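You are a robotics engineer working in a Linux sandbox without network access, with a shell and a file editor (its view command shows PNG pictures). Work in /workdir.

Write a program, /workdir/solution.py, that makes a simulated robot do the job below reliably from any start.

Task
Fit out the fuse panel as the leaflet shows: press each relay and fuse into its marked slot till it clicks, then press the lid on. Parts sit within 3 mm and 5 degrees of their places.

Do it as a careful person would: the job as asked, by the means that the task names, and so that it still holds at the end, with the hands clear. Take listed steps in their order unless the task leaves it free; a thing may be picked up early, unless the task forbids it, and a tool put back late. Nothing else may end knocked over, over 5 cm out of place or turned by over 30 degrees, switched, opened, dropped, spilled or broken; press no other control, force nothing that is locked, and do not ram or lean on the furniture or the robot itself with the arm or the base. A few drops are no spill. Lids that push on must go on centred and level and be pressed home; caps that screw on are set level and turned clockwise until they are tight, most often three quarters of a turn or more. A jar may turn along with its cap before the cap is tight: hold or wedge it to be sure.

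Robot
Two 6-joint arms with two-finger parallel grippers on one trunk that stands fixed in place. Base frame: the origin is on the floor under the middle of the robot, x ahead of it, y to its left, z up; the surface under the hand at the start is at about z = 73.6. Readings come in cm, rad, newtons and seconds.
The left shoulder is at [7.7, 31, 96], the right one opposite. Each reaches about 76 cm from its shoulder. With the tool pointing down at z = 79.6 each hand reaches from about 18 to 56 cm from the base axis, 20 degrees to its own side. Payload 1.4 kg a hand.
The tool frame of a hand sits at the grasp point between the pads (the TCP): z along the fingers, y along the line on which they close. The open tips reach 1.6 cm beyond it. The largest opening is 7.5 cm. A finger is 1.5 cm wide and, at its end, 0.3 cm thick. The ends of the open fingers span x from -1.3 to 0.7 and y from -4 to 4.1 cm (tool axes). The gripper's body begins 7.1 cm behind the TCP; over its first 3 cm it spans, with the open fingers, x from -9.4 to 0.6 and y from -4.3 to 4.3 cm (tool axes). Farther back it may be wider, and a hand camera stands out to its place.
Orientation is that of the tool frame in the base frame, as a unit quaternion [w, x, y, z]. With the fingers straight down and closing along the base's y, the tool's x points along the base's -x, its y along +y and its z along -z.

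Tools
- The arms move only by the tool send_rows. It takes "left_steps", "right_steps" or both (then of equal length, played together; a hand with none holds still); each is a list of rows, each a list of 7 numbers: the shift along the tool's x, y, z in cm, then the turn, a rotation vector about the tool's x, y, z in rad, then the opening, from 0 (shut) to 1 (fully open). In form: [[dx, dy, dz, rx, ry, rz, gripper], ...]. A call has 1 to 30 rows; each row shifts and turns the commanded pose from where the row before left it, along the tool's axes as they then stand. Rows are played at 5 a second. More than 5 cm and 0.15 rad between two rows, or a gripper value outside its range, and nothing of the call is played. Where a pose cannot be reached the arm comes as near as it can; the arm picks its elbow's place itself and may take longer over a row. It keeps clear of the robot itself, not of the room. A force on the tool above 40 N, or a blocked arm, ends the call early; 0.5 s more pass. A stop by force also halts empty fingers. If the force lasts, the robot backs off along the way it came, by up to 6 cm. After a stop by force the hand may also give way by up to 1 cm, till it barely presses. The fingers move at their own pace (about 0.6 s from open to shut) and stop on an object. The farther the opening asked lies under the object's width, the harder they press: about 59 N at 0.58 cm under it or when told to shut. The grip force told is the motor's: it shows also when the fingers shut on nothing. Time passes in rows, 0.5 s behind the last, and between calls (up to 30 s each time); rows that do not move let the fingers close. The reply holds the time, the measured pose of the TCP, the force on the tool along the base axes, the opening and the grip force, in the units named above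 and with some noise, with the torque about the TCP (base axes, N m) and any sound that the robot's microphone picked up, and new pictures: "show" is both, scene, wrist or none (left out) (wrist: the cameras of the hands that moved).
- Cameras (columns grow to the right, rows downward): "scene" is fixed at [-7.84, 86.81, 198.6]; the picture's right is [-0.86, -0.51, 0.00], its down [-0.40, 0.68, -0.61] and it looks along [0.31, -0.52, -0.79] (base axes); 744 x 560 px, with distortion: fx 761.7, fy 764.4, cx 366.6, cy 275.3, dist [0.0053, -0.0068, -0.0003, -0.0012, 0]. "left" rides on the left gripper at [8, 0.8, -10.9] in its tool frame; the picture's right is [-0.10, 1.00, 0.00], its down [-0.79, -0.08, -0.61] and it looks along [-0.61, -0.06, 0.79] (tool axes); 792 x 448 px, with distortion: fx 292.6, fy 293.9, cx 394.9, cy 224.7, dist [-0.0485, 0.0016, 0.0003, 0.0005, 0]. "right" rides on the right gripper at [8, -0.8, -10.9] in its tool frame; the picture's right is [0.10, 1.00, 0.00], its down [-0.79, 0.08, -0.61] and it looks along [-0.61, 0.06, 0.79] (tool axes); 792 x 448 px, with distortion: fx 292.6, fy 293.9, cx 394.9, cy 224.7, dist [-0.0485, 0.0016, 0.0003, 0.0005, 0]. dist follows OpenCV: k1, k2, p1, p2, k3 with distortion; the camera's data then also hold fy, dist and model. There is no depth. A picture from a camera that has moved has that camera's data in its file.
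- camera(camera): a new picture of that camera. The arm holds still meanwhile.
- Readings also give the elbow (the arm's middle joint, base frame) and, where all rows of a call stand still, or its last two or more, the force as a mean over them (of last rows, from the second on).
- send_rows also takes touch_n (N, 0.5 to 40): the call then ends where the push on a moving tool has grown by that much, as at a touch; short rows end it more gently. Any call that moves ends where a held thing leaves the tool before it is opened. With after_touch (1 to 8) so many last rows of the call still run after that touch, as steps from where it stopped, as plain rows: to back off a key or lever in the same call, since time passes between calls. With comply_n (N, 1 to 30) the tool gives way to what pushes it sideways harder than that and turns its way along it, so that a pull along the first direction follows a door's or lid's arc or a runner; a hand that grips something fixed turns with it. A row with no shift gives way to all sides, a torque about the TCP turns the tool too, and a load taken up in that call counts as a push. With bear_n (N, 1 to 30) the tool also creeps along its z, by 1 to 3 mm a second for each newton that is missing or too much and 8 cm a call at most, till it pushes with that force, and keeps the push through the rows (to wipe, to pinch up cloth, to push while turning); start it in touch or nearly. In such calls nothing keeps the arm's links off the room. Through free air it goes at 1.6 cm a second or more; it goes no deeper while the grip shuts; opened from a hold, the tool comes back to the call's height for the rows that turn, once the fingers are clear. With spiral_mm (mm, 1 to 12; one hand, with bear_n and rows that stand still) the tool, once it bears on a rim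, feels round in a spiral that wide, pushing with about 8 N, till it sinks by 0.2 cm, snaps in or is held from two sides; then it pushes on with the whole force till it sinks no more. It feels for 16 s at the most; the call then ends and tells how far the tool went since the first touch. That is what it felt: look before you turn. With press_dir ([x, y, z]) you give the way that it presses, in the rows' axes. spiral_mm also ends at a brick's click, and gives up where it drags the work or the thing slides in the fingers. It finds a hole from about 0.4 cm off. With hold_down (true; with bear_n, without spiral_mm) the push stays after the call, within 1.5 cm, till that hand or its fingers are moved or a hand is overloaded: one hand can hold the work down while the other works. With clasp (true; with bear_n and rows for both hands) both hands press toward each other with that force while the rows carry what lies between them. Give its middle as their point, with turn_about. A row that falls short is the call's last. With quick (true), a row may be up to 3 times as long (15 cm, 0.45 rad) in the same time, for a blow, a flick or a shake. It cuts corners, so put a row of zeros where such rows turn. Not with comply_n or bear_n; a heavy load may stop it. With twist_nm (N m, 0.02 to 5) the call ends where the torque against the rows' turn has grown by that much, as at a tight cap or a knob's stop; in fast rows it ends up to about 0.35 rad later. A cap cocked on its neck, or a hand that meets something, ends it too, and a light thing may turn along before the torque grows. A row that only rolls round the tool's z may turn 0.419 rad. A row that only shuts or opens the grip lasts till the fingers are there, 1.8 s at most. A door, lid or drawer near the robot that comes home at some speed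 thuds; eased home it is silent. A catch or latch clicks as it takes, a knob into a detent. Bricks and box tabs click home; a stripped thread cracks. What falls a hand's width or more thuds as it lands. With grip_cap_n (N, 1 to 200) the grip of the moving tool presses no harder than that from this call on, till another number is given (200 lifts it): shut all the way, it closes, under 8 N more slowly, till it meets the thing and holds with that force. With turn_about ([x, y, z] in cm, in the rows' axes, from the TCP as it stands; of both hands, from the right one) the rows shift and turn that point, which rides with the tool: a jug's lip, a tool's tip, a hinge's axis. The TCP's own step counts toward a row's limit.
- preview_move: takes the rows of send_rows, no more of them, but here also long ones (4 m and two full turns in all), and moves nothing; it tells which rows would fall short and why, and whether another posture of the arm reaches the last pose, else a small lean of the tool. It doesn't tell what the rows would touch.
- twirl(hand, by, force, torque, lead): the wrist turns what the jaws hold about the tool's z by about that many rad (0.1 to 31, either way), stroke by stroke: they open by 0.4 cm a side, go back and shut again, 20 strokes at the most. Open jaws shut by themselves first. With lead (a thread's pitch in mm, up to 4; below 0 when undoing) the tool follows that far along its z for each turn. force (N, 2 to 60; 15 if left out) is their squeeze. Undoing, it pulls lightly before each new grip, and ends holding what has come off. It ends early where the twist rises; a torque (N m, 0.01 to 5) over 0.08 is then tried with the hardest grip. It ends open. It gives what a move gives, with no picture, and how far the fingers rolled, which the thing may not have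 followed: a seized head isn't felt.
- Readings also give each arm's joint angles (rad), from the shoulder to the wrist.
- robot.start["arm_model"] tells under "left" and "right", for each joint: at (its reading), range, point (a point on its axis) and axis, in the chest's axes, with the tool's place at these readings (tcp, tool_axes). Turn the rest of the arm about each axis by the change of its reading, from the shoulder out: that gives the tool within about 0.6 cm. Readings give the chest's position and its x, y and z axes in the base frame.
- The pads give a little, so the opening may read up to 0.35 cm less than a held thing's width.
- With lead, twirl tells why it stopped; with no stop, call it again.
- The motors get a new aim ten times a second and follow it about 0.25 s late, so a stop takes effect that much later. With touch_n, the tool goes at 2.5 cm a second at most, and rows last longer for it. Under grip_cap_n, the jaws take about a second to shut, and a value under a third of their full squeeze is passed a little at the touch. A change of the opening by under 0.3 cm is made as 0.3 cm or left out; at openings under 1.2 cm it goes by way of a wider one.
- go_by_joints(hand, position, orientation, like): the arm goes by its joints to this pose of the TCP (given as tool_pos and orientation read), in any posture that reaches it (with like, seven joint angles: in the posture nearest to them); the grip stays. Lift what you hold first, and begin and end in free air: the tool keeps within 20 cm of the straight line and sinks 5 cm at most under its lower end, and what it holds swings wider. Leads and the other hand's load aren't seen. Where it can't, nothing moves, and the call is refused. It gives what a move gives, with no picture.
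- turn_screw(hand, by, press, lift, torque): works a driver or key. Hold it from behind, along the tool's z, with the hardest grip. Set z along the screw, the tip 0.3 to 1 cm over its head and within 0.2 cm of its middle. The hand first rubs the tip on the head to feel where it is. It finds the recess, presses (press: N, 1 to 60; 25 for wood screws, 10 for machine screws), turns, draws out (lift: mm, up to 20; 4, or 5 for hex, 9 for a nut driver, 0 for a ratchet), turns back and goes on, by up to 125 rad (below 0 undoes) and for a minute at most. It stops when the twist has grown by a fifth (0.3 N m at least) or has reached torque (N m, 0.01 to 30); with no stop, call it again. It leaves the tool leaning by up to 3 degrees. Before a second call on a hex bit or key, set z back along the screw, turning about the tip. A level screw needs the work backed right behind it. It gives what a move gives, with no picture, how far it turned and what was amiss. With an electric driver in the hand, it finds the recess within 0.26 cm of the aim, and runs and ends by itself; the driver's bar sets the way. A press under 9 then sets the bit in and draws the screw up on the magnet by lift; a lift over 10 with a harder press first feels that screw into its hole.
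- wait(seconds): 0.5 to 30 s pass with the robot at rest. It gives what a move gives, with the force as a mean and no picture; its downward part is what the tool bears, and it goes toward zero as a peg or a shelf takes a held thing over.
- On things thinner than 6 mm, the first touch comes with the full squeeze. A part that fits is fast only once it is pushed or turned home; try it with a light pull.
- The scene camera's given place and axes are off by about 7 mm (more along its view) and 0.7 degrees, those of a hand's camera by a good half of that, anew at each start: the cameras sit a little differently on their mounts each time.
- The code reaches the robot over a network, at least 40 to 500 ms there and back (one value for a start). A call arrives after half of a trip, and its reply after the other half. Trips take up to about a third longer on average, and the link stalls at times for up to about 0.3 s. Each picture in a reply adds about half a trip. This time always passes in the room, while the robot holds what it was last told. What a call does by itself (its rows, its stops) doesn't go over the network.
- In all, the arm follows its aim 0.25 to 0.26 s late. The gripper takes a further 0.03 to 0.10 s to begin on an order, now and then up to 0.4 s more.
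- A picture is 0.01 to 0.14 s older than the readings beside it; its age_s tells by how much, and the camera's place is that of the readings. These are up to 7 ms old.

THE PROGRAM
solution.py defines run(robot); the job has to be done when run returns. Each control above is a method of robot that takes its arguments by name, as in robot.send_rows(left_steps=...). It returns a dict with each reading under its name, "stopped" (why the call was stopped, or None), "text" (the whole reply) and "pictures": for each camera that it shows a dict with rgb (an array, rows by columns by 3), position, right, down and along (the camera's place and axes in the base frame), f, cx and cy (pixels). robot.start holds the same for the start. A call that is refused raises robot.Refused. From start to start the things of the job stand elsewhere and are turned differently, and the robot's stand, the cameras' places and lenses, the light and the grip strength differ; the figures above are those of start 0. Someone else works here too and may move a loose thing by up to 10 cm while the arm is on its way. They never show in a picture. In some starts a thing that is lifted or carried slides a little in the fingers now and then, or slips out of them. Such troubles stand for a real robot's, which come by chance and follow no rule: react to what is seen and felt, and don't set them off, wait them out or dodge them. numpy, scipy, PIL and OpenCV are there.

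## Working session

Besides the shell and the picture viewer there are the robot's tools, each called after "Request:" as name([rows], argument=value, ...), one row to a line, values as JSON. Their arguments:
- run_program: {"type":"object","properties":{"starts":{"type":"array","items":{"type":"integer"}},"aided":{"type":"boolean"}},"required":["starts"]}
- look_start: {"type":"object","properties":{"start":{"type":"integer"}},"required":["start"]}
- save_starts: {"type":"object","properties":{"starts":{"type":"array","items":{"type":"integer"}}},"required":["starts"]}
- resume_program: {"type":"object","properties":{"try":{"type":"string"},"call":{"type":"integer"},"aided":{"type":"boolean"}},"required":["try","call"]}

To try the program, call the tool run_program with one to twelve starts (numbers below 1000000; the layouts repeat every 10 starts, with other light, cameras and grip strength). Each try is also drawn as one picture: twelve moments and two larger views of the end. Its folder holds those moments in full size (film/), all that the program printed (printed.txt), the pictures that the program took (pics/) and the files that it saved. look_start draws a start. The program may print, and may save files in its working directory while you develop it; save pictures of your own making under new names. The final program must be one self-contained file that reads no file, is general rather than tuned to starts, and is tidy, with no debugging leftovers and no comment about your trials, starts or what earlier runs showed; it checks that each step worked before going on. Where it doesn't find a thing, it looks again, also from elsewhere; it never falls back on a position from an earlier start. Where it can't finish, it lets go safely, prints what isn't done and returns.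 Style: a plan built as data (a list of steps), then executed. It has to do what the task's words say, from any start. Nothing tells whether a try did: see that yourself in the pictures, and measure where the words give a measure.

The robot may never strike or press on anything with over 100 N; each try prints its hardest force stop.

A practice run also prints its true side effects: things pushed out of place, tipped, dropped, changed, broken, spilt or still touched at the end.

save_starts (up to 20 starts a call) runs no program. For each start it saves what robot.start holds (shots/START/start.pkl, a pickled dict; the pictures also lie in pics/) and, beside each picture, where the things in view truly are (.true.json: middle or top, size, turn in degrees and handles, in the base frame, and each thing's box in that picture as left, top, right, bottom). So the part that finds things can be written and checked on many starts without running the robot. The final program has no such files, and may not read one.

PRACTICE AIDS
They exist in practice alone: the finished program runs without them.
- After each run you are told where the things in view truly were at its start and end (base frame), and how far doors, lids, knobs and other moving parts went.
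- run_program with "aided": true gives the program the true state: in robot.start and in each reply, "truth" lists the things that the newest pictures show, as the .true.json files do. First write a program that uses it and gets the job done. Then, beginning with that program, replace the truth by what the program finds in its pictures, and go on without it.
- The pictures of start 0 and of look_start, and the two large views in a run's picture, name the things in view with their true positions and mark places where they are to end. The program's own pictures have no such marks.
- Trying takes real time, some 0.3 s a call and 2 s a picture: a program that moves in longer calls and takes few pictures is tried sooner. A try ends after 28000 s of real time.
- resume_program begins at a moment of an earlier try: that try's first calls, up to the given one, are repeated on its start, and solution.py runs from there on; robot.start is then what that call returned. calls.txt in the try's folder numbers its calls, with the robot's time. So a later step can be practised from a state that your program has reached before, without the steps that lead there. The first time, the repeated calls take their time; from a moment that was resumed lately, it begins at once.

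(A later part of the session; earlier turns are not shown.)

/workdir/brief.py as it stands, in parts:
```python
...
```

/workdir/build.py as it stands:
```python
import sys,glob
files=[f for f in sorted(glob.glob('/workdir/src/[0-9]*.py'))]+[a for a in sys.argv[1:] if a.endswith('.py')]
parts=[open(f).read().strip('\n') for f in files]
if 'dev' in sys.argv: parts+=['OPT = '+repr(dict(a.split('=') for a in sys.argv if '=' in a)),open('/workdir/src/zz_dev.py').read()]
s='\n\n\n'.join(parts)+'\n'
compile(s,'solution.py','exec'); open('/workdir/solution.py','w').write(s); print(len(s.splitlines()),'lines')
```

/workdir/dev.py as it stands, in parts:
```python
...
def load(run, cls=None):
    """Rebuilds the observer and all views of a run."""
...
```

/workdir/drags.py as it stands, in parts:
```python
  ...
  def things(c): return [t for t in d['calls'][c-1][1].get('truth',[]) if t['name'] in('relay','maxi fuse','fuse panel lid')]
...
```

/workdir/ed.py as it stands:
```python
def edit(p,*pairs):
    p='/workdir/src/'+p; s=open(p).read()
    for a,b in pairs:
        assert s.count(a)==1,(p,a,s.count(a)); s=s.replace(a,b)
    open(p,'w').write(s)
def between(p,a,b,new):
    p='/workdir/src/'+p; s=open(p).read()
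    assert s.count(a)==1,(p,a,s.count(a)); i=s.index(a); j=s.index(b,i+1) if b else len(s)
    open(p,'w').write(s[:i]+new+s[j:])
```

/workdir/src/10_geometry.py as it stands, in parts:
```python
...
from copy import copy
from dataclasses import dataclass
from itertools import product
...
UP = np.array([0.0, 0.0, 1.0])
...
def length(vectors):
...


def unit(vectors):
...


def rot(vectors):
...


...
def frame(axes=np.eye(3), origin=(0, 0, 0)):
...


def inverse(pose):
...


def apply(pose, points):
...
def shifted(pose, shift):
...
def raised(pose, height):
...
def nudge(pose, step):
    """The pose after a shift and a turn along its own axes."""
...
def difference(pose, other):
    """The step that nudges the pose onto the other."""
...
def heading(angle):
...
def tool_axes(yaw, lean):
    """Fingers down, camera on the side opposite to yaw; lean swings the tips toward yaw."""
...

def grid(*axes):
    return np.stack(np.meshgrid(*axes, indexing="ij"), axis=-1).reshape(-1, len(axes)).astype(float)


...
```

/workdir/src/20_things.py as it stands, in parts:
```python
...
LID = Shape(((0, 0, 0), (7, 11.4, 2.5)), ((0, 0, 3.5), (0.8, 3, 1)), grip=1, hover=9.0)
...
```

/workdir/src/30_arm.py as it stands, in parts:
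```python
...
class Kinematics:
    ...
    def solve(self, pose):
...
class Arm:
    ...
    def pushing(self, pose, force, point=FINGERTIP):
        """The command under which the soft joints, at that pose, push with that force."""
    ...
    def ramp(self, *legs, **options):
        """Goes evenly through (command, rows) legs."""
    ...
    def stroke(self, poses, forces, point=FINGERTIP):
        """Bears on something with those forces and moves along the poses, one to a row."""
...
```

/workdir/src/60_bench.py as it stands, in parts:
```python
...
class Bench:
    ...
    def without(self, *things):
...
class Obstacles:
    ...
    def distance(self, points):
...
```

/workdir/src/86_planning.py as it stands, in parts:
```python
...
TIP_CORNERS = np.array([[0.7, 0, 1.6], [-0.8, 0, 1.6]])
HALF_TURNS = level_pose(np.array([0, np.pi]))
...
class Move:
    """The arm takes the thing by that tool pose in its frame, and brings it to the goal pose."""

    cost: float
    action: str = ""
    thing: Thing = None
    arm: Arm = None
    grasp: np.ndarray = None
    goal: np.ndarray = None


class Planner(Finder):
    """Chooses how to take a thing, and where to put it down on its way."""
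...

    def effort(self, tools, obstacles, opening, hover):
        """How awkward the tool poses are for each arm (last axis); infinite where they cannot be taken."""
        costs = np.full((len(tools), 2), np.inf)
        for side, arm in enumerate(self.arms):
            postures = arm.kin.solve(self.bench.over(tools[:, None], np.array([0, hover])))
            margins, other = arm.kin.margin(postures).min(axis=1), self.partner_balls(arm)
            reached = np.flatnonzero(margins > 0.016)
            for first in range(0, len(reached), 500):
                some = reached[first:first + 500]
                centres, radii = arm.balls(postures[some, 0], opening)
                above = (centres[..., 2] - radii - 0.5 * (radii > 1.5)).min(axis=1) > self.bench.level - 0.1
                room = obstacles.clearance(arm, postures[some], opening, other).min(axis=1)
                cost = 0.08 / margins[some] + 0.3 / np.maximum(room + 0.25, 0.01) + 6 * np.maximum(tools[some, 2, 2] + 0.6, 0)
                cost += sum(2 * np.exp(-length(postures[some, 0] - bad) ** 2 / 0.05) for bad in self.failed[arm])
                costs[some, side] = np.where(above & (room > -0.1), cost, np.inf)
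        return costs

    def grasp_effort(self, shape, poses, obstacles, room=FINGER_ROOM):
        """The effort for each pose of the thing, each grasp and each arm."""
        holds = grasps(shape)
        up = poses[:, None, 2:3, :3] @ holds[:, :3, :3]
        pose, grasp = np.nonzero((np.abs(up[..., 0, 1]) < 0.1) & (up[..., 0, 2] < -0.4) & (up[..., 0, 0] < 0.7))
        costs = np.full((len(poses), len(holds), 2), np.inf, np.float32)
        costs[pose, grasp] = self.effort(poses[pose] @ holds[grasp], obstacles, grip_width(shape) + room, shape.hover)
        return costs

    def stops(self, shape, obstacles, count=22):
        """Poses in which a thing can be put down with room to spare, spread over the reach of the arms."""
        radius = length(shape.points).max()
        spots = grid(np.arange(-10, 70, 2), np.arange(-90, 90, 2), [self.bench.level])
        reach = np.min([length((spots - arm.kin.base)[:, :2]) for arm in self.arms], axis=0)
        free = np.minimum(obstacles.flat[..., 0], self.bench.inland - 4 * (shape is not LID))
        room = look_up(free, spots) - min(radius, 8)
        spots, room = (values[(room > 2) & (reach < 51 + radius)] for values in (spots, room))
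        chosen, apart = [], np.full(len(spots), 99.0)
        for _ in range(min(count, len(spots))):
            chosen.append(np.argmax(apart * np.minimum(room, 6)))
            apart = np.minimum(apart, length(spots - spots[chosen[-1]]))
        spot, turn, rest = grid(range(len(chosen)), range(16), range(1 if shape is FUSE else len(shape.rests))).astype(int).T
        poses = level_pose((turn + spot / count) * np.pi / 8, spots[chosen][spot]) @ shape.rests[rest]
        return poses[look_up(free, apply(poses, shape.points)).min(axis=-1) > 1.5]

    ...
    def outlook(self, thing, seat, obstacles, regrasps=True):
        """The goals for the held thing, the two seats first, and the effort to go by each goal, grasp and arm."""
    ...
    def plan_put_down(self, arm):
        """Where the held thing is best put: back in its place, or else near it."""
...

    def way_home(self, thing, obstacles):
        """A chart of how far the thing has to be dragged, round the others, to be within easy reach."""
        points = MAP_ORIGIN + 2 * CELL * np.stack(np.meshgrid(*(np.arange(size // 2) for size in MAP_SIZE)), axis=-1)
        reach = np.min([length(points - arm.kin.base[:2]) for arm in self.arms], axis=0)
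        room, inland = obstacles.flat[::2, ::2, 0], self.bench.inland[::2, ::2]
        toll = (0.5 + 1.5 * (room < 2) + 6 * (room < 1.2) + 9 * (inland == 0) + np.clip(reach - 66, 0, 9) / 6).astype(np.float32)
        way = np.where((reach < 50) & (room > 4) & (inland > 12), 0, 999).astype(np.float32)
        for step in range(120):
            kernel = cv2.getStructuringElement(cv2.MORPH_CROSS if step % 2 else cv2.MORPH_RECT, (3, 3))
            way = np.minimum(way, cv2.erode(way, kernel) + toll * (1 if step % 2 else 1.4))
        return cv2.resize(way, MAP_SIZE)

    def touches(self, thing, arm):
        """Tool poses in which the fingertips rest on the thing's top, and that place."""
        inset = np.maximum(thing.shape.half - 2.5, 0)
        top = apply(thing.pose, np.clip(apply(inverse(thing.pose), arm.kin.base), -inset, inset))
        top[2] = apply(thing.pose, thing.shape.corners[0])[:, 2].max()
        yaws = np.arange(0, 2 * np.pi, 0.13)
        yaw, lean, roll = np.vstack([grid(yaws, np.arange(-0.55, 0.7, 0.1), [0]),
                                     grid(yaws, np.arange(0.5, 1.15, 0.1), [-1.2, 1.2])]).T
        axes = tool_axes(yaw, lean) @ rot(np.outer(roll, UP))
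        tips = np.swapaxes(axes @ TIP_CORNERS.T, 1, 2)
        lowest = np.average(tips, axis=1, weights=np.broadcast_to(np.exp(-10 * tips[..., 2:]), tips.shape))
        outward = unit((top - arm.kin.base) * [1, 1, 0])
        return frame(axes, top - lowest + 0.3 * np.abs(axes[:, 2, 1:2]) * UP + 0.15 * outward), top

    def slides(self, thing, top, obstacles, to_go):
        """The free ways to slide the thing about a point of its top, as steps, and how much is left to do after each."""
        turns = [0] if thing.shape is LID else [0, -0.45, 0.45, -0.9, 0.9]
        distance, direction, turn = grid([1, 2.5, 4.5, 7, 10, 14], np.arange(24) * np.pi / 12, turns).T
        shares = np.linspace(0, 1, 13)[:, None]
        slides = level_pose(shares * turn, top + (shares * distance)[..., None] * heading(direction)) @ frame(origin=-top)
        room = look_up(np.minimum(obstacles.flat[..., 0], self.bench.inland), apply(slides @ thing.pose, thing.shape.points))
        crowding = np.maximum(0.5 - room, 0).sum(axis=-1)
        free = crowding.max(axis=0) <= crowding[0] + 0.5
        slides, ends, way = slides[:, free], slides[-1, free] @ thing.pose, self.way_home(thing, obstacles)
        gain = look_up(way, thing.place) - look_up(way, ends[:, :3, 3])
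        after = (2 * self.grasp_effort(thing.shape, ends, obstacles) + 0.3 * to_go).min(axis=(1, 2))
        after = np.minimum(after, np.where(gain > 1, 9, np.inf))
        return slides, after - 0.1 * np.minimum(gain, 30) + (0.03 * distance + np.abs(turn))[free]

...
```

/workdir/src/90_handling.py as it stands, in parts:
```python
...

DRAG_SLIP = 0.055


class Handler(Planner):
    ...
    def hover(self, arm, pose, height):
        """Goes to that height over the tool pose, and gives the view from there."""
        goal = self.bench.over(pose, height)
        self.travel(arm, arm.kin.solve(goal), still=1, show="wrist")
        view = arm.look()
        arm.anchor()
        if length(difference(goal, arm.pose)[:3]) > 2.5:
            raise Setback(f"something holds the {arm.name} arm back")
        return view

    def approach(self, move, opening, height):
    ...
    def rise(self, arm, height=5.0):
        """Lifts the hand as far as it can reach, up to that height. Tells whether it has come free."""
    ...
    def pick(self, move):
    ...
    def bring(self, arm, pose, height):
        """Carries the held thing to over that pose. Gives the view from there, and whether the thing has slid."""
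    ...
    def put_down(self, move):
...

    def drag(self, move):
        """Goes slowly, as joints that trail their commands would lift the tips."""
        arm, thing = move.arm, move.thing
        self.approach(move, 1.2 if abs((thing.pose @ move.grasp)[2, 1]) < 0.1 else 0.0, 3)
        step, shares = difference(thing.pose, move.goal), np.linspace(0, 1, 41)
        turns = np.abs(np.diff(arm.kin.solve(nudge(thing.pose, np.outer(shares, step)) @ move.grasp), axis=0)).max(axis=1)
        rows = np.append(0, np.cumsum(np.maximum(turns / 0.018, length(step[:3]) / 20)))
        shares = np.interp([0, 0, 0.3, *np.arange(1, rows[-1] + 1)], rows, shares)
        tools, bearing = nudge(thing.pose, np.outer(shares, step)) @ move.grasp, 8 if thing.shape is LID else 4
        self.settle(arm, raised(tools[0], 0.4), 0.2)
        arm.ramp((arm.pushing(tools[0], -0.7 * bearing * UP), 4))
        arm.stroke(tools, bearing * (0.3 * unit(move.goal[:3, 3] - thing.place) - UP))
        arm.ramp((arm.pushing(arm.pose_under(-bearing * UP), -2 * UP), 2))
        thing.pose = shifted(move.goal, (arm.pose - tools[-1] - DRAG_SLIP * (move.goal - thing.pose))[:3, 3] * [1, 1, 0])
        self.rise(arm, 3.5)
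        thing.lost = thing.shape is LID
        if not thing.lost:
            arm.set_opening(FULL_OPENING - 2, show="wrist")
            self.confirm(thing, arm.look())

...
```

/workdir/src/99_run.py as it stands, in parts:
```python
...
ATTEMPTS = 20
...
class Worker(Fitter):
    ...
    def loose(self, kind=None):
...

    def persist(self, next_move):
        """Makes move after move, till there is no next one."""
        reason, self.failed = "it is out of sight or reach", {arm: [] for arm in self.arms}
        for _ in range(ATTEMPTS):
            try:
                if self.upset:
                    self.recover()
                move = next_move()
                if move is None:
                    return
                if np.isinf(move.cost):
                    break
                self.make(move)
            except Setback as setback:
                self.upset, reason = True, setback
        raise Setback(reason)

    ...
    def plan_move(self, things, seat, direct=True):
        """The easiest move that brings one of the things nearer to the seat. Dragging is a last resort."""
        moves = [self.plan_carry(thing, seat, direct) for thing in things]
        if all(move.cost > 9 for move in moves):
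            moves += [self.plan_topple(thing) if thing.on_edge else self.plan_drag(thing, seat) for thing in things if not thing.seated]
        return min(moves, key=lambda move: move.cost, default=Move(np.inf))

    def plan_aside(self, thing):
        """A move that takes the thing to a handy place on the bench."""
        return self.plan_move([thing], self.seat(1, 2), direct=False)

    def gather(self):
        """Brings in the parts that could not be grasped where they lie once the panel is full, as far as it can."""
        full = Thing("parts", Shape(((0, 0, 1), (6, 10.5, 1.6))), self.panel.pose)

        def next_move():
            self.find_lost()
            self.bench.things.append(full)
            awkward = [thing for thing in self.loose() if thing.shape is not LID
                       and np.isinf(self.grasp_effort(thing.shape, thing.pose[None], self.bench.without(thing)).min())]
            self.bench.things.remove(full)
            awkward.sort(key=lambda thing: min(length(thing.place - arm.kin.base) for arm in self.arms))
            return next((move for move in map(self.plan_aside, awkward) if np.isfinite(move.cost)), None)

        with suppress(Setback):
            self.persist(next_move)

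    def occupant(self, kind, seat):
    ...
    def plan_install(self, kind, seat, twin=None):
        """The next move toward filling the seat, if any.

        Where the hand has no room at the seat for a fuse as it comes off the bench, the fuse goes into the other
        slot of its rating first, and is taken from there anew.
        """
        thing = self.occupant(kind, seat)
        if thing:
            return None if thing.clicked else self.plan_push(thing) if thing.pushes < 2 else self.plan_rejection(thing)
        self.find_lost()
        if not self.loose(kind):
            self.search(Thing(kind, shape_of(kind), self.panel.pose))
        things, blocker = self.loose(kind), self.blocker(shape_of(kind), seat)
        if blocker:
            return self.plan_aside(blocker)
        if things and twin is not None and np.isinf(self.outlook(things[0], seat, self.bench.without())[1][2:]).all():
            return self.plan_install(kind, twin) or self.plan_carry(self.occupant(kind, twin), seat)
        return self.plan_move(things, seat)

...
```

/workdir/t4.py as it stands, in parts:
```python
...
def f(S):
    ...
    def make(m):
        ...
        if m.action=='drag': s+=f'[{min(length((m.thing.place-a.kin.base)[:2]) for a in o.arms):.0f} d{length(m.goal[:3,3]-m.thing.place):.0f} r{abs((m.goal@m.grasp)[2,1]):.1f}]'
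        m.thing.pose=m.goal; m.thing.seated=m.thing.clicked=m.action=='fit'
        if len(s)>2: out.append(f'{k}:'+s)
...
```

View /workdir/v/m.png

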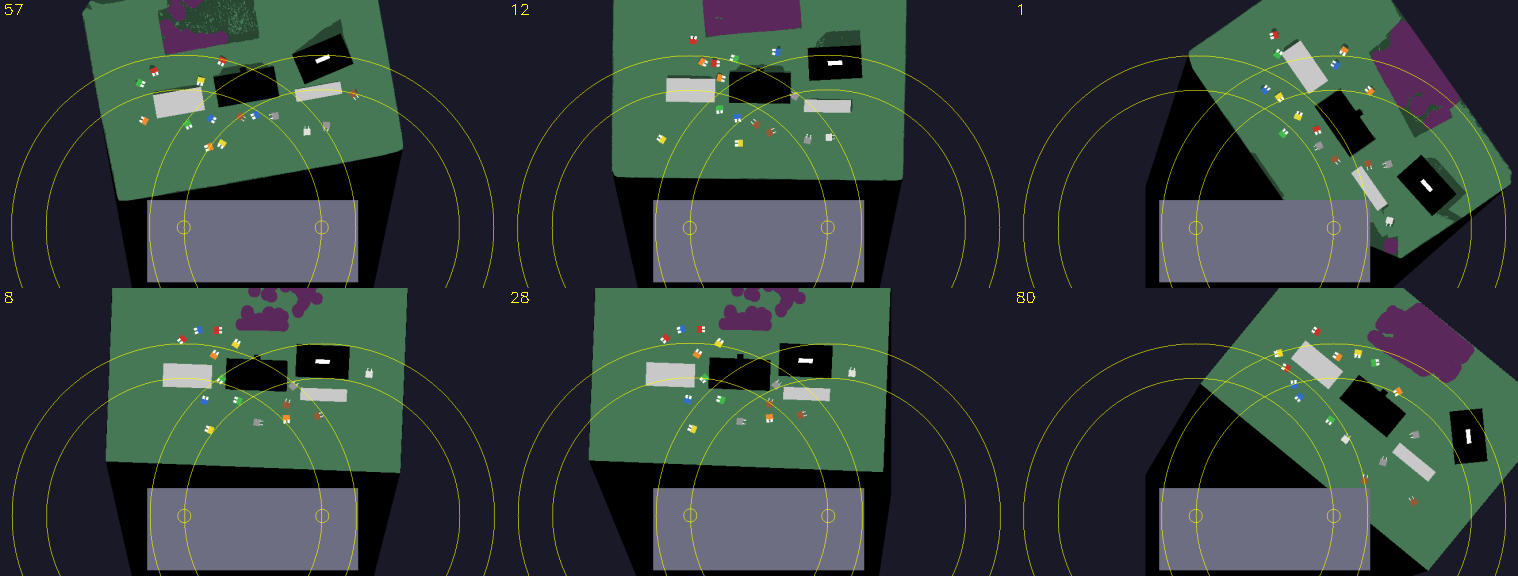

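```bash
cd /workdir && cat > /tmp/a.py <<'E'
from ed import *
edit('10_geometry.py',("from dataclasses import dataclass","from dataclasses import dataclass, replace"),
('''def grid(*axes):''','''def lowest(points):
    """The middle of the lowest of the points."""
    weights = np.exp(-10 * (points[..., 2:] - points[..., 2:].min(axis=-2, keepdims=True)))
    return (weights * points).sum(axis=-2) / weights.sum(axis=-2)


def grid(*axes):'''))
edit('86_planning.py',
('''    """The arm takes the thing by that tool pose in its frame, and brings it to the goal pose."""
''','''    """The arm takes the thing by that tool pose in its frame, and brings it to the goal pose.

    Used as a rake, the thing goes on from there by the pull, and draws the part along.
    """
'''),
('''    goal: np.ndarray = None
''','''    goal: np.ndarray = None
    part: Thing = None
    pull: np.ndarray = None
'''),
('''    def effort(self, tools''','''    def reach(self, points):
        return np.min([length(points[..., :2] - arm.kin.base[:2]) for arm in self.arms], axis=0)

    def effort(self, tools'''),
('''        pose, grasp = np.nonzero((np.abs(up[..., 0, 1]) < 0.1) & (up[..., 0, 2] < -0.4) & (up[..., 0, 0] < 0.7))
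''','''        level = (np.abs(up[..., 0, 1]) < 0.1) & (up[..., 0, 2] < -0.4) & (up[..., 0, 0] < 0.7)
        pose, grasp = np.nonzero(level | (shape is LID) & (np.abs(up[..., 0, 1]) > 0.7))
'''),
('''        reach = np.min([length((spots - arm.kin.base)[:, :2]) for arm in self.arms], axis=0)
''',''),
("(reach < 51 + radius)","(self.reach(spots) < 51 + radius)"),
('''        reach = np.min([length(points - arm.kin.base[:2]) for arm in self.arms], axis=0)
        room, inland = obstacles.flat[::2, ::2, 0], self.bench.inland[::2, ::2]
''','''        reach, room, inland = self.reach(points), obstacles.flat[::2, ::2, 0], self.bench.inland[::2, ::2]
'''),
('''    def way_home(self, thing, obstacles):
        """A chart of how far the thing has''','''    def way_home(self, obstacles):
        """A chart of how far a thing has'''),
("self.way_home(thing, obstacles)","self.way_home(obstacles)"),
('''        tips = np.swapaxes(axes @ TIP_CORNERS.T, 1, 2)
        lowest = np.average(tips, axis=1, weights=np.broadcast_to(np.exp(-10 * tips[..., 2:]), tips.shape))
        outward = unit((top - arm.kin.base) * [1, 1, 0])
        return frame(axes, top - lowest + 0.3''','''        tips, outward = lowest(apply(frame(axes), TIP_CORNERS)), unit((top - arm.kin.base) * [1, 1, 0])
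        return frame(axes, top - tips + 0.3'''))
open('src/86_planning.py','a').write('''
    def rakings(self, thing, lid):
        """Poses in which the lid, on its side, slants down over the thing's far edge, with the pull and the cost of each."""
        slides, after = self.slides(thing, thing.place, self.bench.without(thing), 0)
        straight = np.flatnonzero(np.isfinite(after) & (slides[-1, :, 0, 1] == 0))
        slide, skew, slant, side, beyond = grid(straight, [-0.2, 0, 0.2], [0.25, 0.4, 0.6], [-1, 1], [0.4, 1.4]).T
        pulls, costs = slides[-1, slide.astype(int), :3, 3], after[slide.astype(int)] + np.abs(skew) - 3 * beyond
        yaw = np.arctan2(-pulls[:, 1], -pulls[:, 0]) + skew
        turned = frame(tool_axes(yaw, np.pi / 2 - slant) @ rot(np.outer(side * np.pi / 2, UP)) @ tool_axes(np.pi / 2, np.pi / 2).T)
        corners = apply(thing.pose, thing.shape.corners[0]) - thing.place
        edge = ((heading(yaw) @ corners.T).max(axis=1) + beyond)[:, None] * heading(yaw)
        edge[:, 2] = corners[:, 2].max() - beyond * np.tan(slant)
        poses = shifted(turned, thing.place + edge - lowest(apply(turned, LID.corners[0])))
        ways, obstacles = shifted(poses, np.linspace(0, pulls, 6)), self.bench.without(thing, lid)
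        clear = obstacles.distance(apply(ways, LID.points)).min(axis=(0, 2)) > 0.3
        efforts = sum(self.grasp_effort(LID, ways[end, clear], obstacles, 0) for end in (0, -1))
        efforts += np.minimum(self.grasp_effort(LID, lid.pose @ HALF_TURNS, self.bench.without(lid)).min(axis=0), 3)
        return poses[clear], pulls[clear], costs[clear] + efforts.min(axis=(1, 2))
''')
edit('90_handling.py',
("DRAG_SLIP = 0.055\n","DRAG_SLIP = 0.055\nLID_WEIGHT = 2.0\n"),
("arm.pose)[:3]) > 2.5:\n            raise","arm.pose)[:3]) > (5 if arm.load and arm.load.shape is LID else 2.5):\n            raise"),
('''    def drag(self, move):
        """Goes slowly, as joints that trail their commands would lift the tips."""
        arm, thing = move.arm, move.thing
        self.approach(move, 1.2 if abs((thing.pose @ move.grasp)[2, 1]) < 0.1 else 0.0, 3)
        step, shares = difference(thing.pose, move.goal), np.linspace(0, 1, 41)
        turns = np.abs(np.diff(arm.kin.solve(nudge(thing.pose, np.outer(shares, step)) @ move.grasp), axis=0)).max(axis=1)
        rows = np.append(0, np.cumsum(np.maximum(turns / 0.018, length(step[:3]) / 20)))
        shares = np.interp([0, 0, 0.3, *np.arange(1, rows[-1] + 1)], rows, shares)
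        tools, bearing = nudge(thing.pose, np.outer(shares, step)) @ move.grasp, 8 if thing.shape is LID else 4
''','''    def paces(self, arm, start, end, grasp):
        """Tool poses, one to a row, that take a thing along; slowly, as joints that trail their commands would lift the tips."""
        step, shares = difference(start, end), np.linspace(0, 1, 41)
        turns = np.abs(np.diff(arm.kin.solve(nudge(start, np.outer(shares, step)) @ grasp), axis=0)).max(axis=1)
        rows = np.append(0, np.cumsum(np.maximum(turns / 0.018, length(step[:3]) / 20)))
        return nudge(start, np.outer(np.interp([0, 0, 0.3, *np.arange(1, rows[-1] + 1)], rows, shares), step)) @ grasp

    def drag(self, move):
        arm, thing = move.arm, move.thing
        self.approach(move, 1.2 if abs((thing.pose @ move.grasp)[2, 1]) < 0.1 else 0.0, 3)
        tools, bearing = self.paces(arm, thing.pose, move.goal, move.grasp), 8 if thing.shape is LID else 4
'''))
open('src/90_handling.py','a').write('''
    def rake(self, move):
        """The lid is lowered with its weight borne, and then left to lie on the part while it is drawn back."""
        arm, part = move.arm, move.part
        self.pick(move)
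        self.bring(arm, move.goal, LID.hover)
        tools = self.paces(arm, move.goal, shifted(move.goal, move.pull), inverse(arm.hold))
        part.pose, part.lost = shifted(part.pose, move.pull), True
        arm.ramp(*((arm.pushing(raised(tools[0], height), LID_WEIGHT * UP, arm.hold[:3, 3]), 6) for height in (3, 0)))
        arm.stroke(tools, unit(move.pull) - 0.7 * UP)
        self.rise(arm, LID.hover)
        self.put_down(self.plan_put_down(arm))
''')
edit('99_run.py',
('''Dragging is a last resort."""''','''Dragging and raking are last resorts."""'''),
('''for thing in things if not thing.seated]
        return min(moves, key=lambda move: move.cost, default=Move(np.inf))
''','''for thing in things if not thing.seated]
        if all(np.isinf(move.cost) for move in moves):
            moves += [self.plan_rake(thing, lid) for thing, lid in product(things, self.loose("lid"))
                      if thing.small and not thing.seated and self.reach(thing.place) > 66]
        return min(moves, key=lambda move: move.cost, default=Move(np.inf))

    def plan_rake(self, part, lid):
        """A part beyond the fingers' reach is drawn in with the lid, which may have to be taken anew first."""
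        poses, pulls, costs = self.rakings(part, lid)
        if np.isinf(costs).all():
            return Move(np.inf)
        move = self.plan_move([lid], poses[costs.argmin()])
        return replace(move, action="rake", part=part, pull=pulls[costs.argmin()]) if move.action == "fit" else move
'''),
("def persist(self, next_move):","def persist(self, next_move, attempts=ATTEMPTS):"),("in range(ATTEMPTS)","in range(attempts)"),
("            self.persist(next_move)\n","            self.persist(next_move, 3 * ATTEMPTS)\n"),
("np.isinf(self.outlook(things[0], seat, self.bench.without())[1][2:]).all():","np.all(self.outlook(things[0], seat, self.bench.without())[1][2:] > 9):"))
s=open('t4.py').read()
s=s.replace("        m.thing.pose=m.goal; m.thing.seated","""        if m.action=='rake':
            s+=f'[{m.part.kind} {o.reach(m.part.place):.0f}>{o.reach(m.part.place+m.pull):.0f} sl{np.arcsin(abs(m.goal[2,1])):.2f}]'; m.part.pose=shifted(m.part.pose,m.pull); m.goal=m.thing.pose
        m.thing.pose=m.goal; m.thing.seated""")
open('t4.py','w').write(s)
E
python3 - < /tmp/a.py && timeout 570 python3 t4.py 57 12 1 s8 s28 s80
```

```text
12 74s 19 ['30 A', '50 A'] 56 moves 4:dl(20,20|17)[66 d10 r0.7] 4:dl(37,37|11)[57 d1 r0.0] 4:dl(29,29|18)[72 d4 r0.8] 4:dl(20,20|17)[69 d14 r0.7] 4:dl(25,25|17)[68 d14 r0.7] 4:dl(25,25|9)[68 d14 r0.7] 4:dl(29,29|17)[72 d14 r0.8] 4:dl(25,25|17)[69 d10 r0.7] 4:dl(25,25|9)[68 d14 r0.7] 4:cr(61,61|8) 4:dl(37,37|9)[53 d4 r0.0] 4:rl(61,-29|3)[30 A 76>70 sl0.60] 4:dl(25,25|16)[70 d14 r0.7] 4:dl(25,25|17)[68 d14 r0.7] 4:dl(25,25|9)[69 d14 r0.7] 4:cl(34,34|7) 4:rr(57,-33|5)[60 A 79>71 sl0.40] 4:dr(25,25|17)[71 d14 r0.7] 4:dr(17,17|16)[65 d14 r0.6] 4:dr(37,37|8)[59 d14 r0.0] 4:rl(64,-26|5)[50 A 81>68 sl0.40] 5:fl(53,53|4) 6:cr(42,42|10) 6:cr(-42,48|8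) 7:cr(-37,53|8) 7:fr(-26,64|4) 8:cr(-40,50|7) 20:fl(61,61|4)
57 86s 19 ['50 A'] 40 moves 4:dl(20,20|8)[66 d14 r0.7] 4:dl(25,25|9)[69 d14 r0.7] 4:dr(25,25|16)[73 d3 r0.7] 4:dr(25,25|12)[73 d3 r0.7] 4:dr(20,20|12)[71 d2 r0.7] 4:cr(61,61|7) 4:dl(37,37|11)[54 d4 r0.0] 4:rl(53,-37|3)[50 A 75>69 sl0.60] 4:dl(25,25|18)[69 d1 r0.7] 6:cr(12,12|10) 6:cr(-37,53|8) 7:cr(48,-42|12) 7:cr(24,24|10) 7:cl(53,-37|8) 7:fl(-26,64|5) 8:cl(-37,53|9) 9:cr(47,47|10) 9:cr(-40,50|7) 15:dl(17,17|16)[64 d4 r0.6] 15:dl(37,37|15)[63 d14 r0.0] 15:FAIL 16:dl(37,37|16)[54 d5 r0.0] 16:FAIL 17:FAIL 18:FAIL 19:FAIL 20:fr(61,61|4)
1 44s 19 ['MAIN'] 34 moves 4:dr[61 d14 r0.0] 4:dr(25,25|16)[70 d14 r0.7] 4:dr(17,17|10)[65 d14 r0.6] 4:rr(53,-37|3)[40 A 77>68 sl0.60] 4:dr(20,20|10)[68 d14 r0.7] 17:cr(34,34|11) 17:rl(24,-66|9)[30 A 79>79 sl0.40] 17:rr(53,-37|5)[30 A 79>68 sl0.40] 17:dr(25,25|16)[68 d10 r0.7] 17:dr(14,14|15)[64 d14 r0.5] 17:FAIL 18:FAIL 19:dr(14,14|8)[62 d7 r0.5] 20:fr(42,42|1)
s8 99s 19 [] 60 moves 4:cr(42,42|8) 4:dl(37,37|8)[62 d14 r0.0] 4:dl(25,25|10)[71 d10 r0.7] 4:dr(37,37|16)[67 d3 r0.0] 4:dr(37,37|16)[65 d3 r0.0] 4:dr(20,20|9)[65 d14 r0.7] 4:cr(53,53|6) 4:rl(57,-33|3)[50 A 77>70 sl0.60] 4:dl(25,25|17)[70 d14 r0.7] 4:dl(25,25|8)[66 d14 r0.7] 4:rl(53,-37|5)[20 A 78>73 sl0.40] 4:dl(29,29|17)[73 d14 r0.8] 4:dl(25,25|16)[71 d10 r0.7] 4:dl(20,20|18)[68 d4 r0.7] 4:dl(25,25|9)[69 d14 r0.7] 4:rl(53,-37|4)[60 A 81>76 sl0.40] 4:rl(57,-33|3)[60 A 76>69 sl0.60] 4:dl(20,20|17)[69 d14 r0.7] 4:dl(25,25|16)[68 d10 r0.7] 4:dl(37,37|8)[59 d14 r0.0] 4:rl(61,-29|5)[50 A 82>76 sl0.40] 4:rl(53,-37|3)[50 A 76>69 sl0.60] 4:dl(20,20|16)[69 d14 r0.7] 4:dl(25,25|16)[69 d14 r0.7] 4:dl(37,37|8)[57 d14 r0.0] 6:cl(-37,53|8) 7:cr(48,-42|8) 7:fr(-26,64|4) 8:cr(26,26|9) 8:cl(-37,53|7) 20:fr(57,57|4)
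s28 91s 19 [] 57 moves 4:dl[60 d14 r0.0] 4:dr(37,37|10)[61 d2 r0.0] 4:dl(25,25|9)[70 d10 r0.7] 4:cr(53,53|10) 4:rl(53,-37|3)[20 A 76>73 sl0.60] 4:rl(53,-37|5)[20 A 73>70 sl0.40] 4:dl(25,25|11)[70 d4 r0.7] 4:rl(61,-29|3)[50 A 78>72 sl0.60] 4:dl(29,29|17)[72 d7 r0.8] 4:dl(29,29|16)[72 d14 r0.8] 4:dl[61 d14 r0.0] 4:rl(53,-37|5)[50 A 81>76 sl0.40] 4:rl(57,-33|3)[50 A 76>69 sl0.60] 4:dl(25,25|16)[69 d14 r0.7] 4:dl(29,29|16)[72 d14 r0.8] 4:dl[59 d10 r0.0] 4:rl(53,-37|5)[60 A 81>77 sl0.40] 4:rl(53,-37|3)[60 A 77>71 sl0.60] 4:dl(25,25|17)[71 d5 r0.7] 4:dl(25,25|17)[71 d4 r0.7] 4:dl(29,29|16)[72 d14 r0.8] 4:dl(37,37|7)[60 d14 r0.0] 6:cr(37,37|7) 7:cr(48,-42|9) 8:dl(37,37|10)[55 d14 r0.0] 8:cl(48,-42|8) 9:cr(26,26|12) 9:cr(-42,48|10) 9:cr(48,-42|8) 9:fr(-26,64|6) 20:fl(53,53|1)
s80 53s 19 [] 51 moves 4:dr(20,20|7)[67 d14 r0.7] 4:dr(20,20|16)[69 d10 r0.7] 4:dr(17,17|16)[64 d7 r0.6] 4:dr[58 d14 r0.0] 4:dr(20,20|16)[69 d7 r0.7] 4:dr(17,17|16)[64 d7 r0.6] 4:dr[57 d7 r0.0] 4:dr(25,25|12)[72 d7 r0.7] 4:dr(35,35|17)[74 d14 r0.8] 4:dr(37,37|8)[61 d10 r0.0] 4:cr(57,57|8) 4:dl(17,17|9)[56 d4 r0.6] 4:rr(53,-37|4)[50 A 80>73 sl0.40] 4:dr(29,29|15)[73 d10 r0.8] 4:dr(25,25|16)[71 d4 r0.7] 4:dr(20,20|15)[66 d10 r0.7] 20:fr(48,48|1)
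```

```bash
cd /workdir && cat > /tmp/a.py <<'E'
from ed import *
edit('86_planning.py',
('''        pulls, costs = slides[-1, slide.astype(int), :3, 3], after[slide.astype(int)] + np.abs(skew) - 3 * beyond
''','''        pulls = slides[-1, slide.astype(int), :3, 3]
        costs = after[slide.astype(int)] + 0.3 * np.maximum(self.reach(thing.place + pulls), 66) + np.abs(skew) - 3 * beyond
'''))
E
python3 - < /tmp/a.py && python3 build.py dev cache=1 "steps=[4]" cap=1500
```

```text
2255 lines
```

Request:
run_program(starts=[1,12,57,8,28,80], aided=true)

```text
start 1: the program ran to its end; ended at 233 s after 80 calls; force stops 0; side effects: none; picture: runs/029_start1/film.png
truly, at the start (base frame, cm): relay middle [41.9, -23.2, 76.4], turned 117.0 degrees; relay middle [34.1, -53.5, 76.4], turned 109.0 degrees; relay middle [9.1, -54.3, 76.4], turned 167.0 degrees; relay middle [36.1, -30.8, 76.4], turned -131.0 degrees; relay middle [33.9, -45.2, 76.4], turned -164.0 degrees; maxi fuse middle [66.8, -0.4, 75.4], turned -131.0 degrees; maxi fuse middle [66.3, -45.6, 75.4], turned -47.0 degrees; maxi fuse middle [90.4, -4.1, 75.4], turned 13.0 degrees; maxi fuse middle [83.6, -34.4, 75.4], turned 57.0 degrees; maxi fuse middle [77.6, -30.6, 75.4], turned -31.0 degrees; maxi fuse middle [55.4, -14.6, 75.4], turned -114.0 degrees; maxi fuse middle [82.3, -5.7, 75.4], turned -125.0 degrees; maxi fuse middle [47.7, -8.2, 75.4], turned -133.0 degrees; maxi fuse middle [49.0, -22.7, 75.4], turned 112.0 degrees; maxi fuse middle [63.3, -6.5, 75.4], turned 125.0 degrees; fuse panel lid middle [24.9, -70.9, 78.5], turned 42.0 degrees
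truly, at the end (base frame, cm): relay middle [41.9, -23.2, 76.4], turned 117.0 degrees; relay middle [34.1, -53.5, 76.4], turned 109.0 degrees; relay middle [9.1, -54.3, 76.4], turned 167.0 degrees; relay middle [36.1, -30.8, 76.4], turned -131.0 degrees; relay middle [33.9, -45.2, 76.4], turned -164.0 degrees; maxi fuse middle [66.8, -0.4, 75.4], turned -131.0 degrees; maxi fuse middle [53.2, -49.0, 75.4], turned -47.0 degrees; maxi fuse middle [90.4, -4.1, 75.4], turned 13.0 degrees; maxi fuse middle [30.5, -20.4, 75.4], turned 174.0 degrees; maxi fuse middle [58.1, -46.0, 75.4], turned -31.0 degrees; maxi fuse middle [55.4, -14.6, 75.4], turned -114.0 degrees; maxi fuse middle [82.3, -5.7, 75.4], turned -125.0 degrees; maxi fuse middle [47.7, -8.2, 75.4], turned -133.0 degrees; maxi fuse middle [49.0, -22.7, 75.4], turned 112.0 degrees; maxi fuse middle [63.3, -6.5, 75.4], turned 125.0 degrees; fuse panel lid middle [24.8, -70.9, 78.5], turned 42.0 degrees

start 12: the program ran to its end; ended at 753 s after 275 calls; force stops 0; side effects: none; picture: runs/029_start12/film.png
truly, at the start (base frame, cm): relay middle [45.0, -19.6, 76.4], turned -12.0 degrees; relay middle [63.4, -12.4, 76.6], turned -88.0 degrees; relay middle [46.3, -29.2, 76.4], turned -85.0 degrees; relay middle [50.6, 3.6, 76.4], turned 49.0 degrees; relay middle [47.3, -3.3, 76.4], turned -63.0 degrees; maxi fuse middle [82.2, -4.0, 75.4], turned -4.0 degrees; maxi fuse middle [69.7, 19.4, 75.4], turned 167.0 degrees; maxi fuse middle [85.7, 32.3, 75.4], turned -97.0 degrees; maxi fuse middle [76.1, 27.5, 75.4], turned 154.0 degrees; maxi fuse middle [52.7, 11.6, 75.4], turned 102.0 degrees; maxi fuse middle [41.7, 10.3, 75.4], turned 3.0 degrees; maxi fuse middle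 [78.4, 14.1, 75.4], turned -16.0 degrees; maxi fuse middle [56.0, 19.4, 75.4], turned 96.0 degrees; maxi fuse middle [76.0, 22.1, 75.4], turned 175.0 degrees; maxi fuse middle [41.9, 44.1, 75.4], turned -27.0 degrees; fuse panel lid middle [79.0, -29.8, 78.5], turned 96.0 degrees
truly, at the end (base frame, cm): relay middle [45.0, -19.6, 76.4], turned -12.0 degrees; relay middle [63.4, -12.4, 76.6], turned -88.0 degrees; relay middle [46.3, -29.2, 76.4], turned -85.0 degrees; relay middle [50.6, 3.6, 76.4], turned 49.0 degrees; relay middle [47.3, -3.3, 76.4], turned -63.0 degrees; maxi fuse middle [82.2, -4.0, 75.4], turned -4.0 degrees; maxi fuse middle [60.9, 17.9, 75.4], turned -161.0 degrees; maxi fuse middle [85.7, 32.3, 75.4], turned -97.0 degrees; maxi fuse middle [54.6, 52.1, 75.4], turned 154.0 degrees; maxi fuse middle [52.7, 11.6, 75.4], turned 102.0 degrees; maxi fuse middle [41.7, 10.3, 75.4], turned 3.0 degrees; maxi fuse middle [62.9, 50.6, 75.4], turned -41.0 degrees; maxi fuse middle [56.6, 17.1, 75.4], turned 96.0 degrees; maxi fuse middle [53.2, 47.1, 75.4], turned 147.0 degrees; maxi fuse middle [41.9, 44.1, 75.4], turned -27.0 degrees; fuse panel lid middle [38.3, 25.6, 78.5], turned 97.0 degrees
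olution.py", line 2151, in note
    if os.path.exists('/workdir/STOP') or r['clock'] > s.start['clock'] + float(OPT.get('cap', 2400)) or len(SETBACKS) > int(OPT.get('setbacks', 20)): raise KeyboardInterrupt
                                                                                                                                                       ^^^^^^^^^^^^^^^^^^^^^^^
KeyboardInterrupt

start 57: the program ran to its end; ended at 391 s after 145 calls; force stops 0; side effects: none; picture: runs/029_start57/film.png
truly, at the start (base frame, cm): relay middle [54.0, -10.2, 76.1], turned 97.0 degrees; relay middle [49.1, -32.9, 76.1], turned 173.0 degrees; relay middle [47.4, -24.4, 76.1], turned 0.0 degrees; relay middle [62.6, -45.4, 76.1], turned -142.0 degrees; relay middle [53.9, 4.0, 76.1], turned -126.0 degrees; maxi fuse middle [53.4, 16.8, 75.2], turned 148.0 degrees; maxi fuse middle [53.3, 46.3, 75.2], turned -29.0 degrees; maxi fuse middle [74.5, 41.3, 75.2], turned 107.0 degrees; maxi fuse middle [41.1, 18.3, 75.2], turned 20.0 degrees; maxi fuse middle [54.6, -2.1, 75.2], turned 26.0 degrees; maxi fuse middle [69.9, 21.4, 75.2], turned 74.0 degrees; maxi fuse middle [51.0, 27.2, 75.2], turned 117.0 degrees; maxi fuse middle [69.6, 47.4, 75.2], turned 157.0 degrees; maxi fuse middle [78.3, 11.8, 75.2], turned 62.0 degrees; maxi fuse middle [42.4, 12.7, 75.2], turned 58.0 degrees; fuse panel lid middle [79.2, -31.8, 78.2], turned -67.0 degrees
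truly, at the end (base frame, cm): relay middle [54.0, -10.2, 76.1], turned 97.0 degrees; relay middle [49.1, -32.9, 76.1], turned 173.0 degrees; relay middle [47.4, -24.4, 76.1], turned 0.0 degrees; relay middle [62.6, -45.4, 76.1], turned -142.0 degrees; relay middle [51.3, 7.1, 76.1], turned -103.0 degrees; maxi fuse middle [53.4, 16.8, 75.2], turned 148.0 degrees; maxi fuse middle [53.3, 46.3, 75.2], turned -29.0 degrees; maxi fuse middle [63.6, 48.2, 75.2], turned 109.0 degrees; maxi fuse middle [41.1, 18.3, 75.2], turned 20.0 degrees; maxi fuse middle [69.9, 21.4, 75.2], turned 74.0 degrees; maxi fuse middle [51.0, 27.2, 75.2], turned 117.0 degrees; maxi fuse middle [56.6, 51.2, 75.2], turned 154.0 degrees; maxi fuse middle [73.1, 17.8, 75.2], turned 46.0 degrees; maxi fuse middle [42.4, 12.7, 75.2], turned 58.0 degrees; fuse panel lid middle [40.0, -2.7, 78.2], turned -90.0 degrees; fuse stand middle [60.8, 30.9, 75.6], turned -81.0 degrees

start 8: the program ran to its end; ended at 972 s after 335 calls; force stops 0; side effects: none; picture: runs/029_start8/film.png
truly, at the start (base frame, cm): relay middle [62.7, -17.9, 75.9], turned -46.0 degrees; relay middle [46.4, -2.4, 75.9], turned -97.0 degrees; relay middle [68.1, -50.8, 75.9], turned -10.0 degrees; relay middle [54.6, -14.8, 75.9], turned -18.0 degrees; relay middle [49.4, -28.7, 75.9], turned -71.0 degrees; maxi fuse middle [86.5, 23.8, 75.0], turned 17.0 degrees; maxi fuse middle [47.9, -14.7, 75.0], turned 95.0 degrees; maxi fuse middle [82.5, 30.7, 75.0], turned 43.0 degrees; maxi fuse middle [76.0, 16.6, 75.0], turned -124.0 degrees; maxi fuse middle [56.0, 20.8, 75.0], turned -104.0 degrees; maxi fuse middle [80.7, 7.3, 75.0], turned -125.0 degrees; maxi fuse middle [65.0, 13.4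, 75.2], turned 44.0 degrees; maxi fuse middle [55.9, 6.5, 75.0], turned -18.0 degrees; maxi fuse middle [86.6, 15.2, 75.0], turned 180.0 degrees; maxi fuse middle [43.3, 18.9, 75.0], turned -21.0 degrees; fuse panel lid middle [73.3, -30.6, 78.0], turned 87.0 degrees
truly, at the end (base frame, cm): relay middle [40.3, 8.5, 75.9], turned 47.0 degrees; relay middle [46.4, -2.4, 75.9], turned -97.0 degrees; relay middle [68.1, -50.8, 75.9], turned -10.0 degrees; relay middle [54.6, -14.8, 75.9], turned -18.0 degrees; relay middle [49.4, -28.7, 75.9], turned -71.0 degrees; maxi fuse middle [51.1, 44.3, 75.0], turned 2.0 degrees; maxi fuse middle [47.9, -14.7, 75.0], turned 95.0 degrees; maxi fuse middle [61.6, 43.1, 75.0], turned 60.0 degrees; maxi fuse middle [66.8, 13.9, 75.0], turned -122.0 degrees; maxi fuse middle [56.0, 20.8, 75.0], turned -104.0 degrees; maxi fuse middle [50.6, 50.3, 75.0], turned -137.0 degrees; maxi fuse middle [57.2, 15.2, 75.0], turned 70.0 degrees; maxi fuse middle [55.9, 6.5, 75.0], turned -18.0 degrees; maxi fuse middle [52.8, 36.9, 75.0], turned -163.0 degrees; fuse panel lid middle [36.3, -21.2, 78.0], turned 94.0 degrees; fuse stand middle [66.6, 28.5, 75.4], turned -92.0 degrees

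start 28: the program ran to its end; ended at 1048 s after 379 calls; force stops 0; side effects: none; picture: runs/029_start28/film.png
truly, at the start (base frame, cm): relay middle [63.0, -7.9, 76.3], turned -46.0 degrees; relay middle [46.8, 7.6, 76.3], turned -97.0 degrees; relay middle [68.5, -40.9, 76.3], turned -10.0 degrees; relay middle [55.0, -4.8, 76.3], turned -18.0 degrees; relay middle [49.8, -18.7, 76.3], turned -71.0 degrees; maxi fuse middle [86.9, 33.8, 75.4], turned 17.0 degrees; maxi fuse middle [48.2, -4.7, 75.4], turned 95.0 degrees; maxi fuse middle [82.8, 40.7, 75.4], turned 43.0 degrees; maxi fuse middle [76.3, 26.6, 75.4], turned -124.0 degrees; maxi fuse middle [56.4, 30.8, 75.4], turned -104.0 degrees; maxi fuse middle [81.1, 17.3, 75.4], turned -125.0 degrees; maxi fuse middle [65.3, 23.4, 75.6], turned 44.0 degrees; maxi fuse middle [56.3, 16.4, 75.4], turned -18.0 degrees; maxi fuse middle [87.0, 25.2, 75.4], turned 180.0 degrees; maxi fuse middle [43.7, 28.9, 75.4], turned -21.0 degrees; fuse panel lid middle [73.6, -20.6, 78.4], turned 87.0 degrees
truly, at the end (base frame, cm): relay middle [50.2, -11.0, 76.3], turned -14.0 degrees; relay middle [46.8, 7.6, 76.3], turned -97.0 degrees; relay middle [68.5, -40.9, 76.3], turned -10.0 degrees; relay middle [55.0, -4.8, 76.3], turned -18.0 degrees; relay middle [49.8, -18.7, 76.3], turned -71.0 degrees; maxi fuse middle [47.6, 46.0, 75.4], turned 28.0 degrees; maxi fuse middle [48.2, -4.7, 75.4], turned 95.0 degrees; maxi fuse middle [50.6, 56.1, 75.4], turned 66.0 degrees; maxi fuse middle [67.2, 24.0, 75.4], turned -123.0 degrees; maxi fuse middle [56.4, 30.8, 75.4], turned -104.0 degrees; maxi fuse middle [58.8, 51.7, 75.4], turned -136.0 degrees; maxi fuse middle [62.4, 24.1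, 75.6], turned 53.0 degrees; maxi fuse middle [56.3, 16.4, 75.4], turned -18.0 degrees; maxi fuse middle [49.2, 63.4, 75.4], turned -168.0 degrees; maxi fuse middle [43.7, 28.9, 75.4], turned -21.0 degrees; fuse panel lid middle [38.4, -25.2, 78.4], turned 96.0 degrees

start 80: the program ran to its end; ended at 1073 s after 360 calls; force stops 0; side effects: none; picture: runs/029_start80/film.png
truly, at the start (base frame, cm): relay middle [29.7, -51.7, 76.0], turned -18.0 degrees; relay middle [41.2, -65.2, 76.0], turned 102.0 degrees; relay middle [39.5, -35.5, 76.0], turned -40.0 degrees; relay middle [21.8, -43.6, 76.0], turned -11.0 degrees; maxi fuse middle [63.0, -12.7, 75.0], turned -84.0 degrees; maxi fuse middle [59.8, -57.9, 75.0], turned 31.0 degrees; maxi fuse middle [70.3, -9.2, 75.0], turned -25.0 degrees; maxi fuse middle [75.2, -31.5, 75.0], turned -33.0 degrees; maxi fuse middle [57.3, -15.1, 75.0], turned 44.0 degrees; maxi fuse middle [76.5, -40.5, 75.0], turned 80.0 degrees; maxi fuse middle [72.5, -48.0, 75.0], turned -172.0 degrees; maxi fuse middle [47.3, -28.4, 75.0], turned 54.0 degrees; maxi fuse middle [86.2, -22.4, 75.0], turned -35.0 degrees; maxi fuse middle [76.6, -5.8, 75.0], turned 14.0 degrees; fuse panel lid middle [40.9, -89.2, 78.1], turned 7.0 degrees; relay stand middle [28.9, -65.4, 75.5], turned -129.0 degrees
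truly, at the end (base frame, cm): relay middle [29.7, -51.7, 76.0], turned -18.0 degrees; relay middle [41.2, -65.2, 76.0], turned 102.0 degrees; relay middle [39.5, -35.5, 76.0], turned -40.0 degrees; relay middle [12.3, -64.7, 76.0], turned 34.0 degrees; relay middle [21.8, -43.6, 76.0], turned -11.0 degrees; maxi fuse middle [63.0, -12.7, 75.0], turned -84.0 degrees; maxi fuse middle [33.5, -26.7, 75.0], turned 170.0 degrees; maxi fuse middle [57.7, -5.6, 75.0], turned -24.0 degrees; maxi fuse middle [59.2, -31.2, 75.0], turned -33.0 degrees; maxi fuse middle [57.3, -15.1, 75.0], turned 44.0 degrees; maxi fuse middle [73.6, -34.6, 75.0], turned 79.0 degrees; maxi fuse middle [56.4, -26.2, 75.0], turned -173.0 degrees; maxi fuse middle [47.3, -28.4, 75.0], turned 54.0 degrees; maxi fuse middle [36.5, -70.0, 75.0], turned -36.0 degrees; maxi fuse middle [57.1, -1.1, 75.0], turned 13.0 degrees; fuse panel lid middle [15.5, -82.2, 78.1], turned -36.0 degrees
```

```bash
cd /workdir && python3 brief.py 029
```

```text
== 1: |4 dR dR dR rR dR cR END 233s real 258 cpu 18 MB 655
== 8: |4 cR dL [57 30 A is not where it was] dL cR rL dL dL rL dL dL dL dL rL dL [226 60 A is not where it was] dL dL dL rL(slid)(slid) dL dL dL dL dL END 972s real 993 cpu 84 MB 701
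== 12: |4 [0 left arm has no free way] dL dL dL dL [43 50 A is not where it was] [47 left arm has no free way] dL [49 50 A is not where it was] dL [63 50 A is not where it was] dL [78 50 A is not where it was] dL dL [96 50 A is not where it was] dL dL [113 40 A is not where it was] dL dL dL cR dL rL dL [209 30 A is not where it was] dL dL cL rR [249 left arm has no free way] rR [249 left arm has no free way] rR [249 left arm has no free way] rR [249 left arm has no free way] cL rR [262 left arm has no free way] rR [262 left arm has no free way] rR [262 left arm has no free way] rR [262 left arm has no free way] cL rR [274 left arm has no free way] rR [274 left arm has no free way] rR [274 left arm has no free way] rR [274 left arm has no free way] cL KeyboardInterrupt END 753s real 770 cpu 90 MB 619
== 28: |4 dR dL [56 30 A is not where it was] dL [72 30 A is not where it was] dL cR [94 fingers missed lid] cR rL dL dL dL dL rL dL dL dL dL rL dL dL dL dL dL rL dL dL dL dL END 1048s real 1094 cpu 94 MB 699
== 57: |4 dL dL dR dR dR dR dR cR dL rL dL dL END 391s real 396 cpu 32 MB 480
== 80: |4 cR dR dR dR [80 30 A is not where it was] dR dR [104 40 A is not where it was] dR dR dR dR dR dL [165 20 A is not where it was] tR dR [183 lid is not where it was] dR [191 lid is not where it was] dR [198 lid is not where it was] dR [205 lid is not where it was] dR [212 lid is not where it was] dR [219 lid is not where it was] dR dR [238 lid is not where it was] dR dR dR cR(slid) rR(slid) dR dR dR dR dR END 1073s real 1033 cpu 107 MB 594
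```

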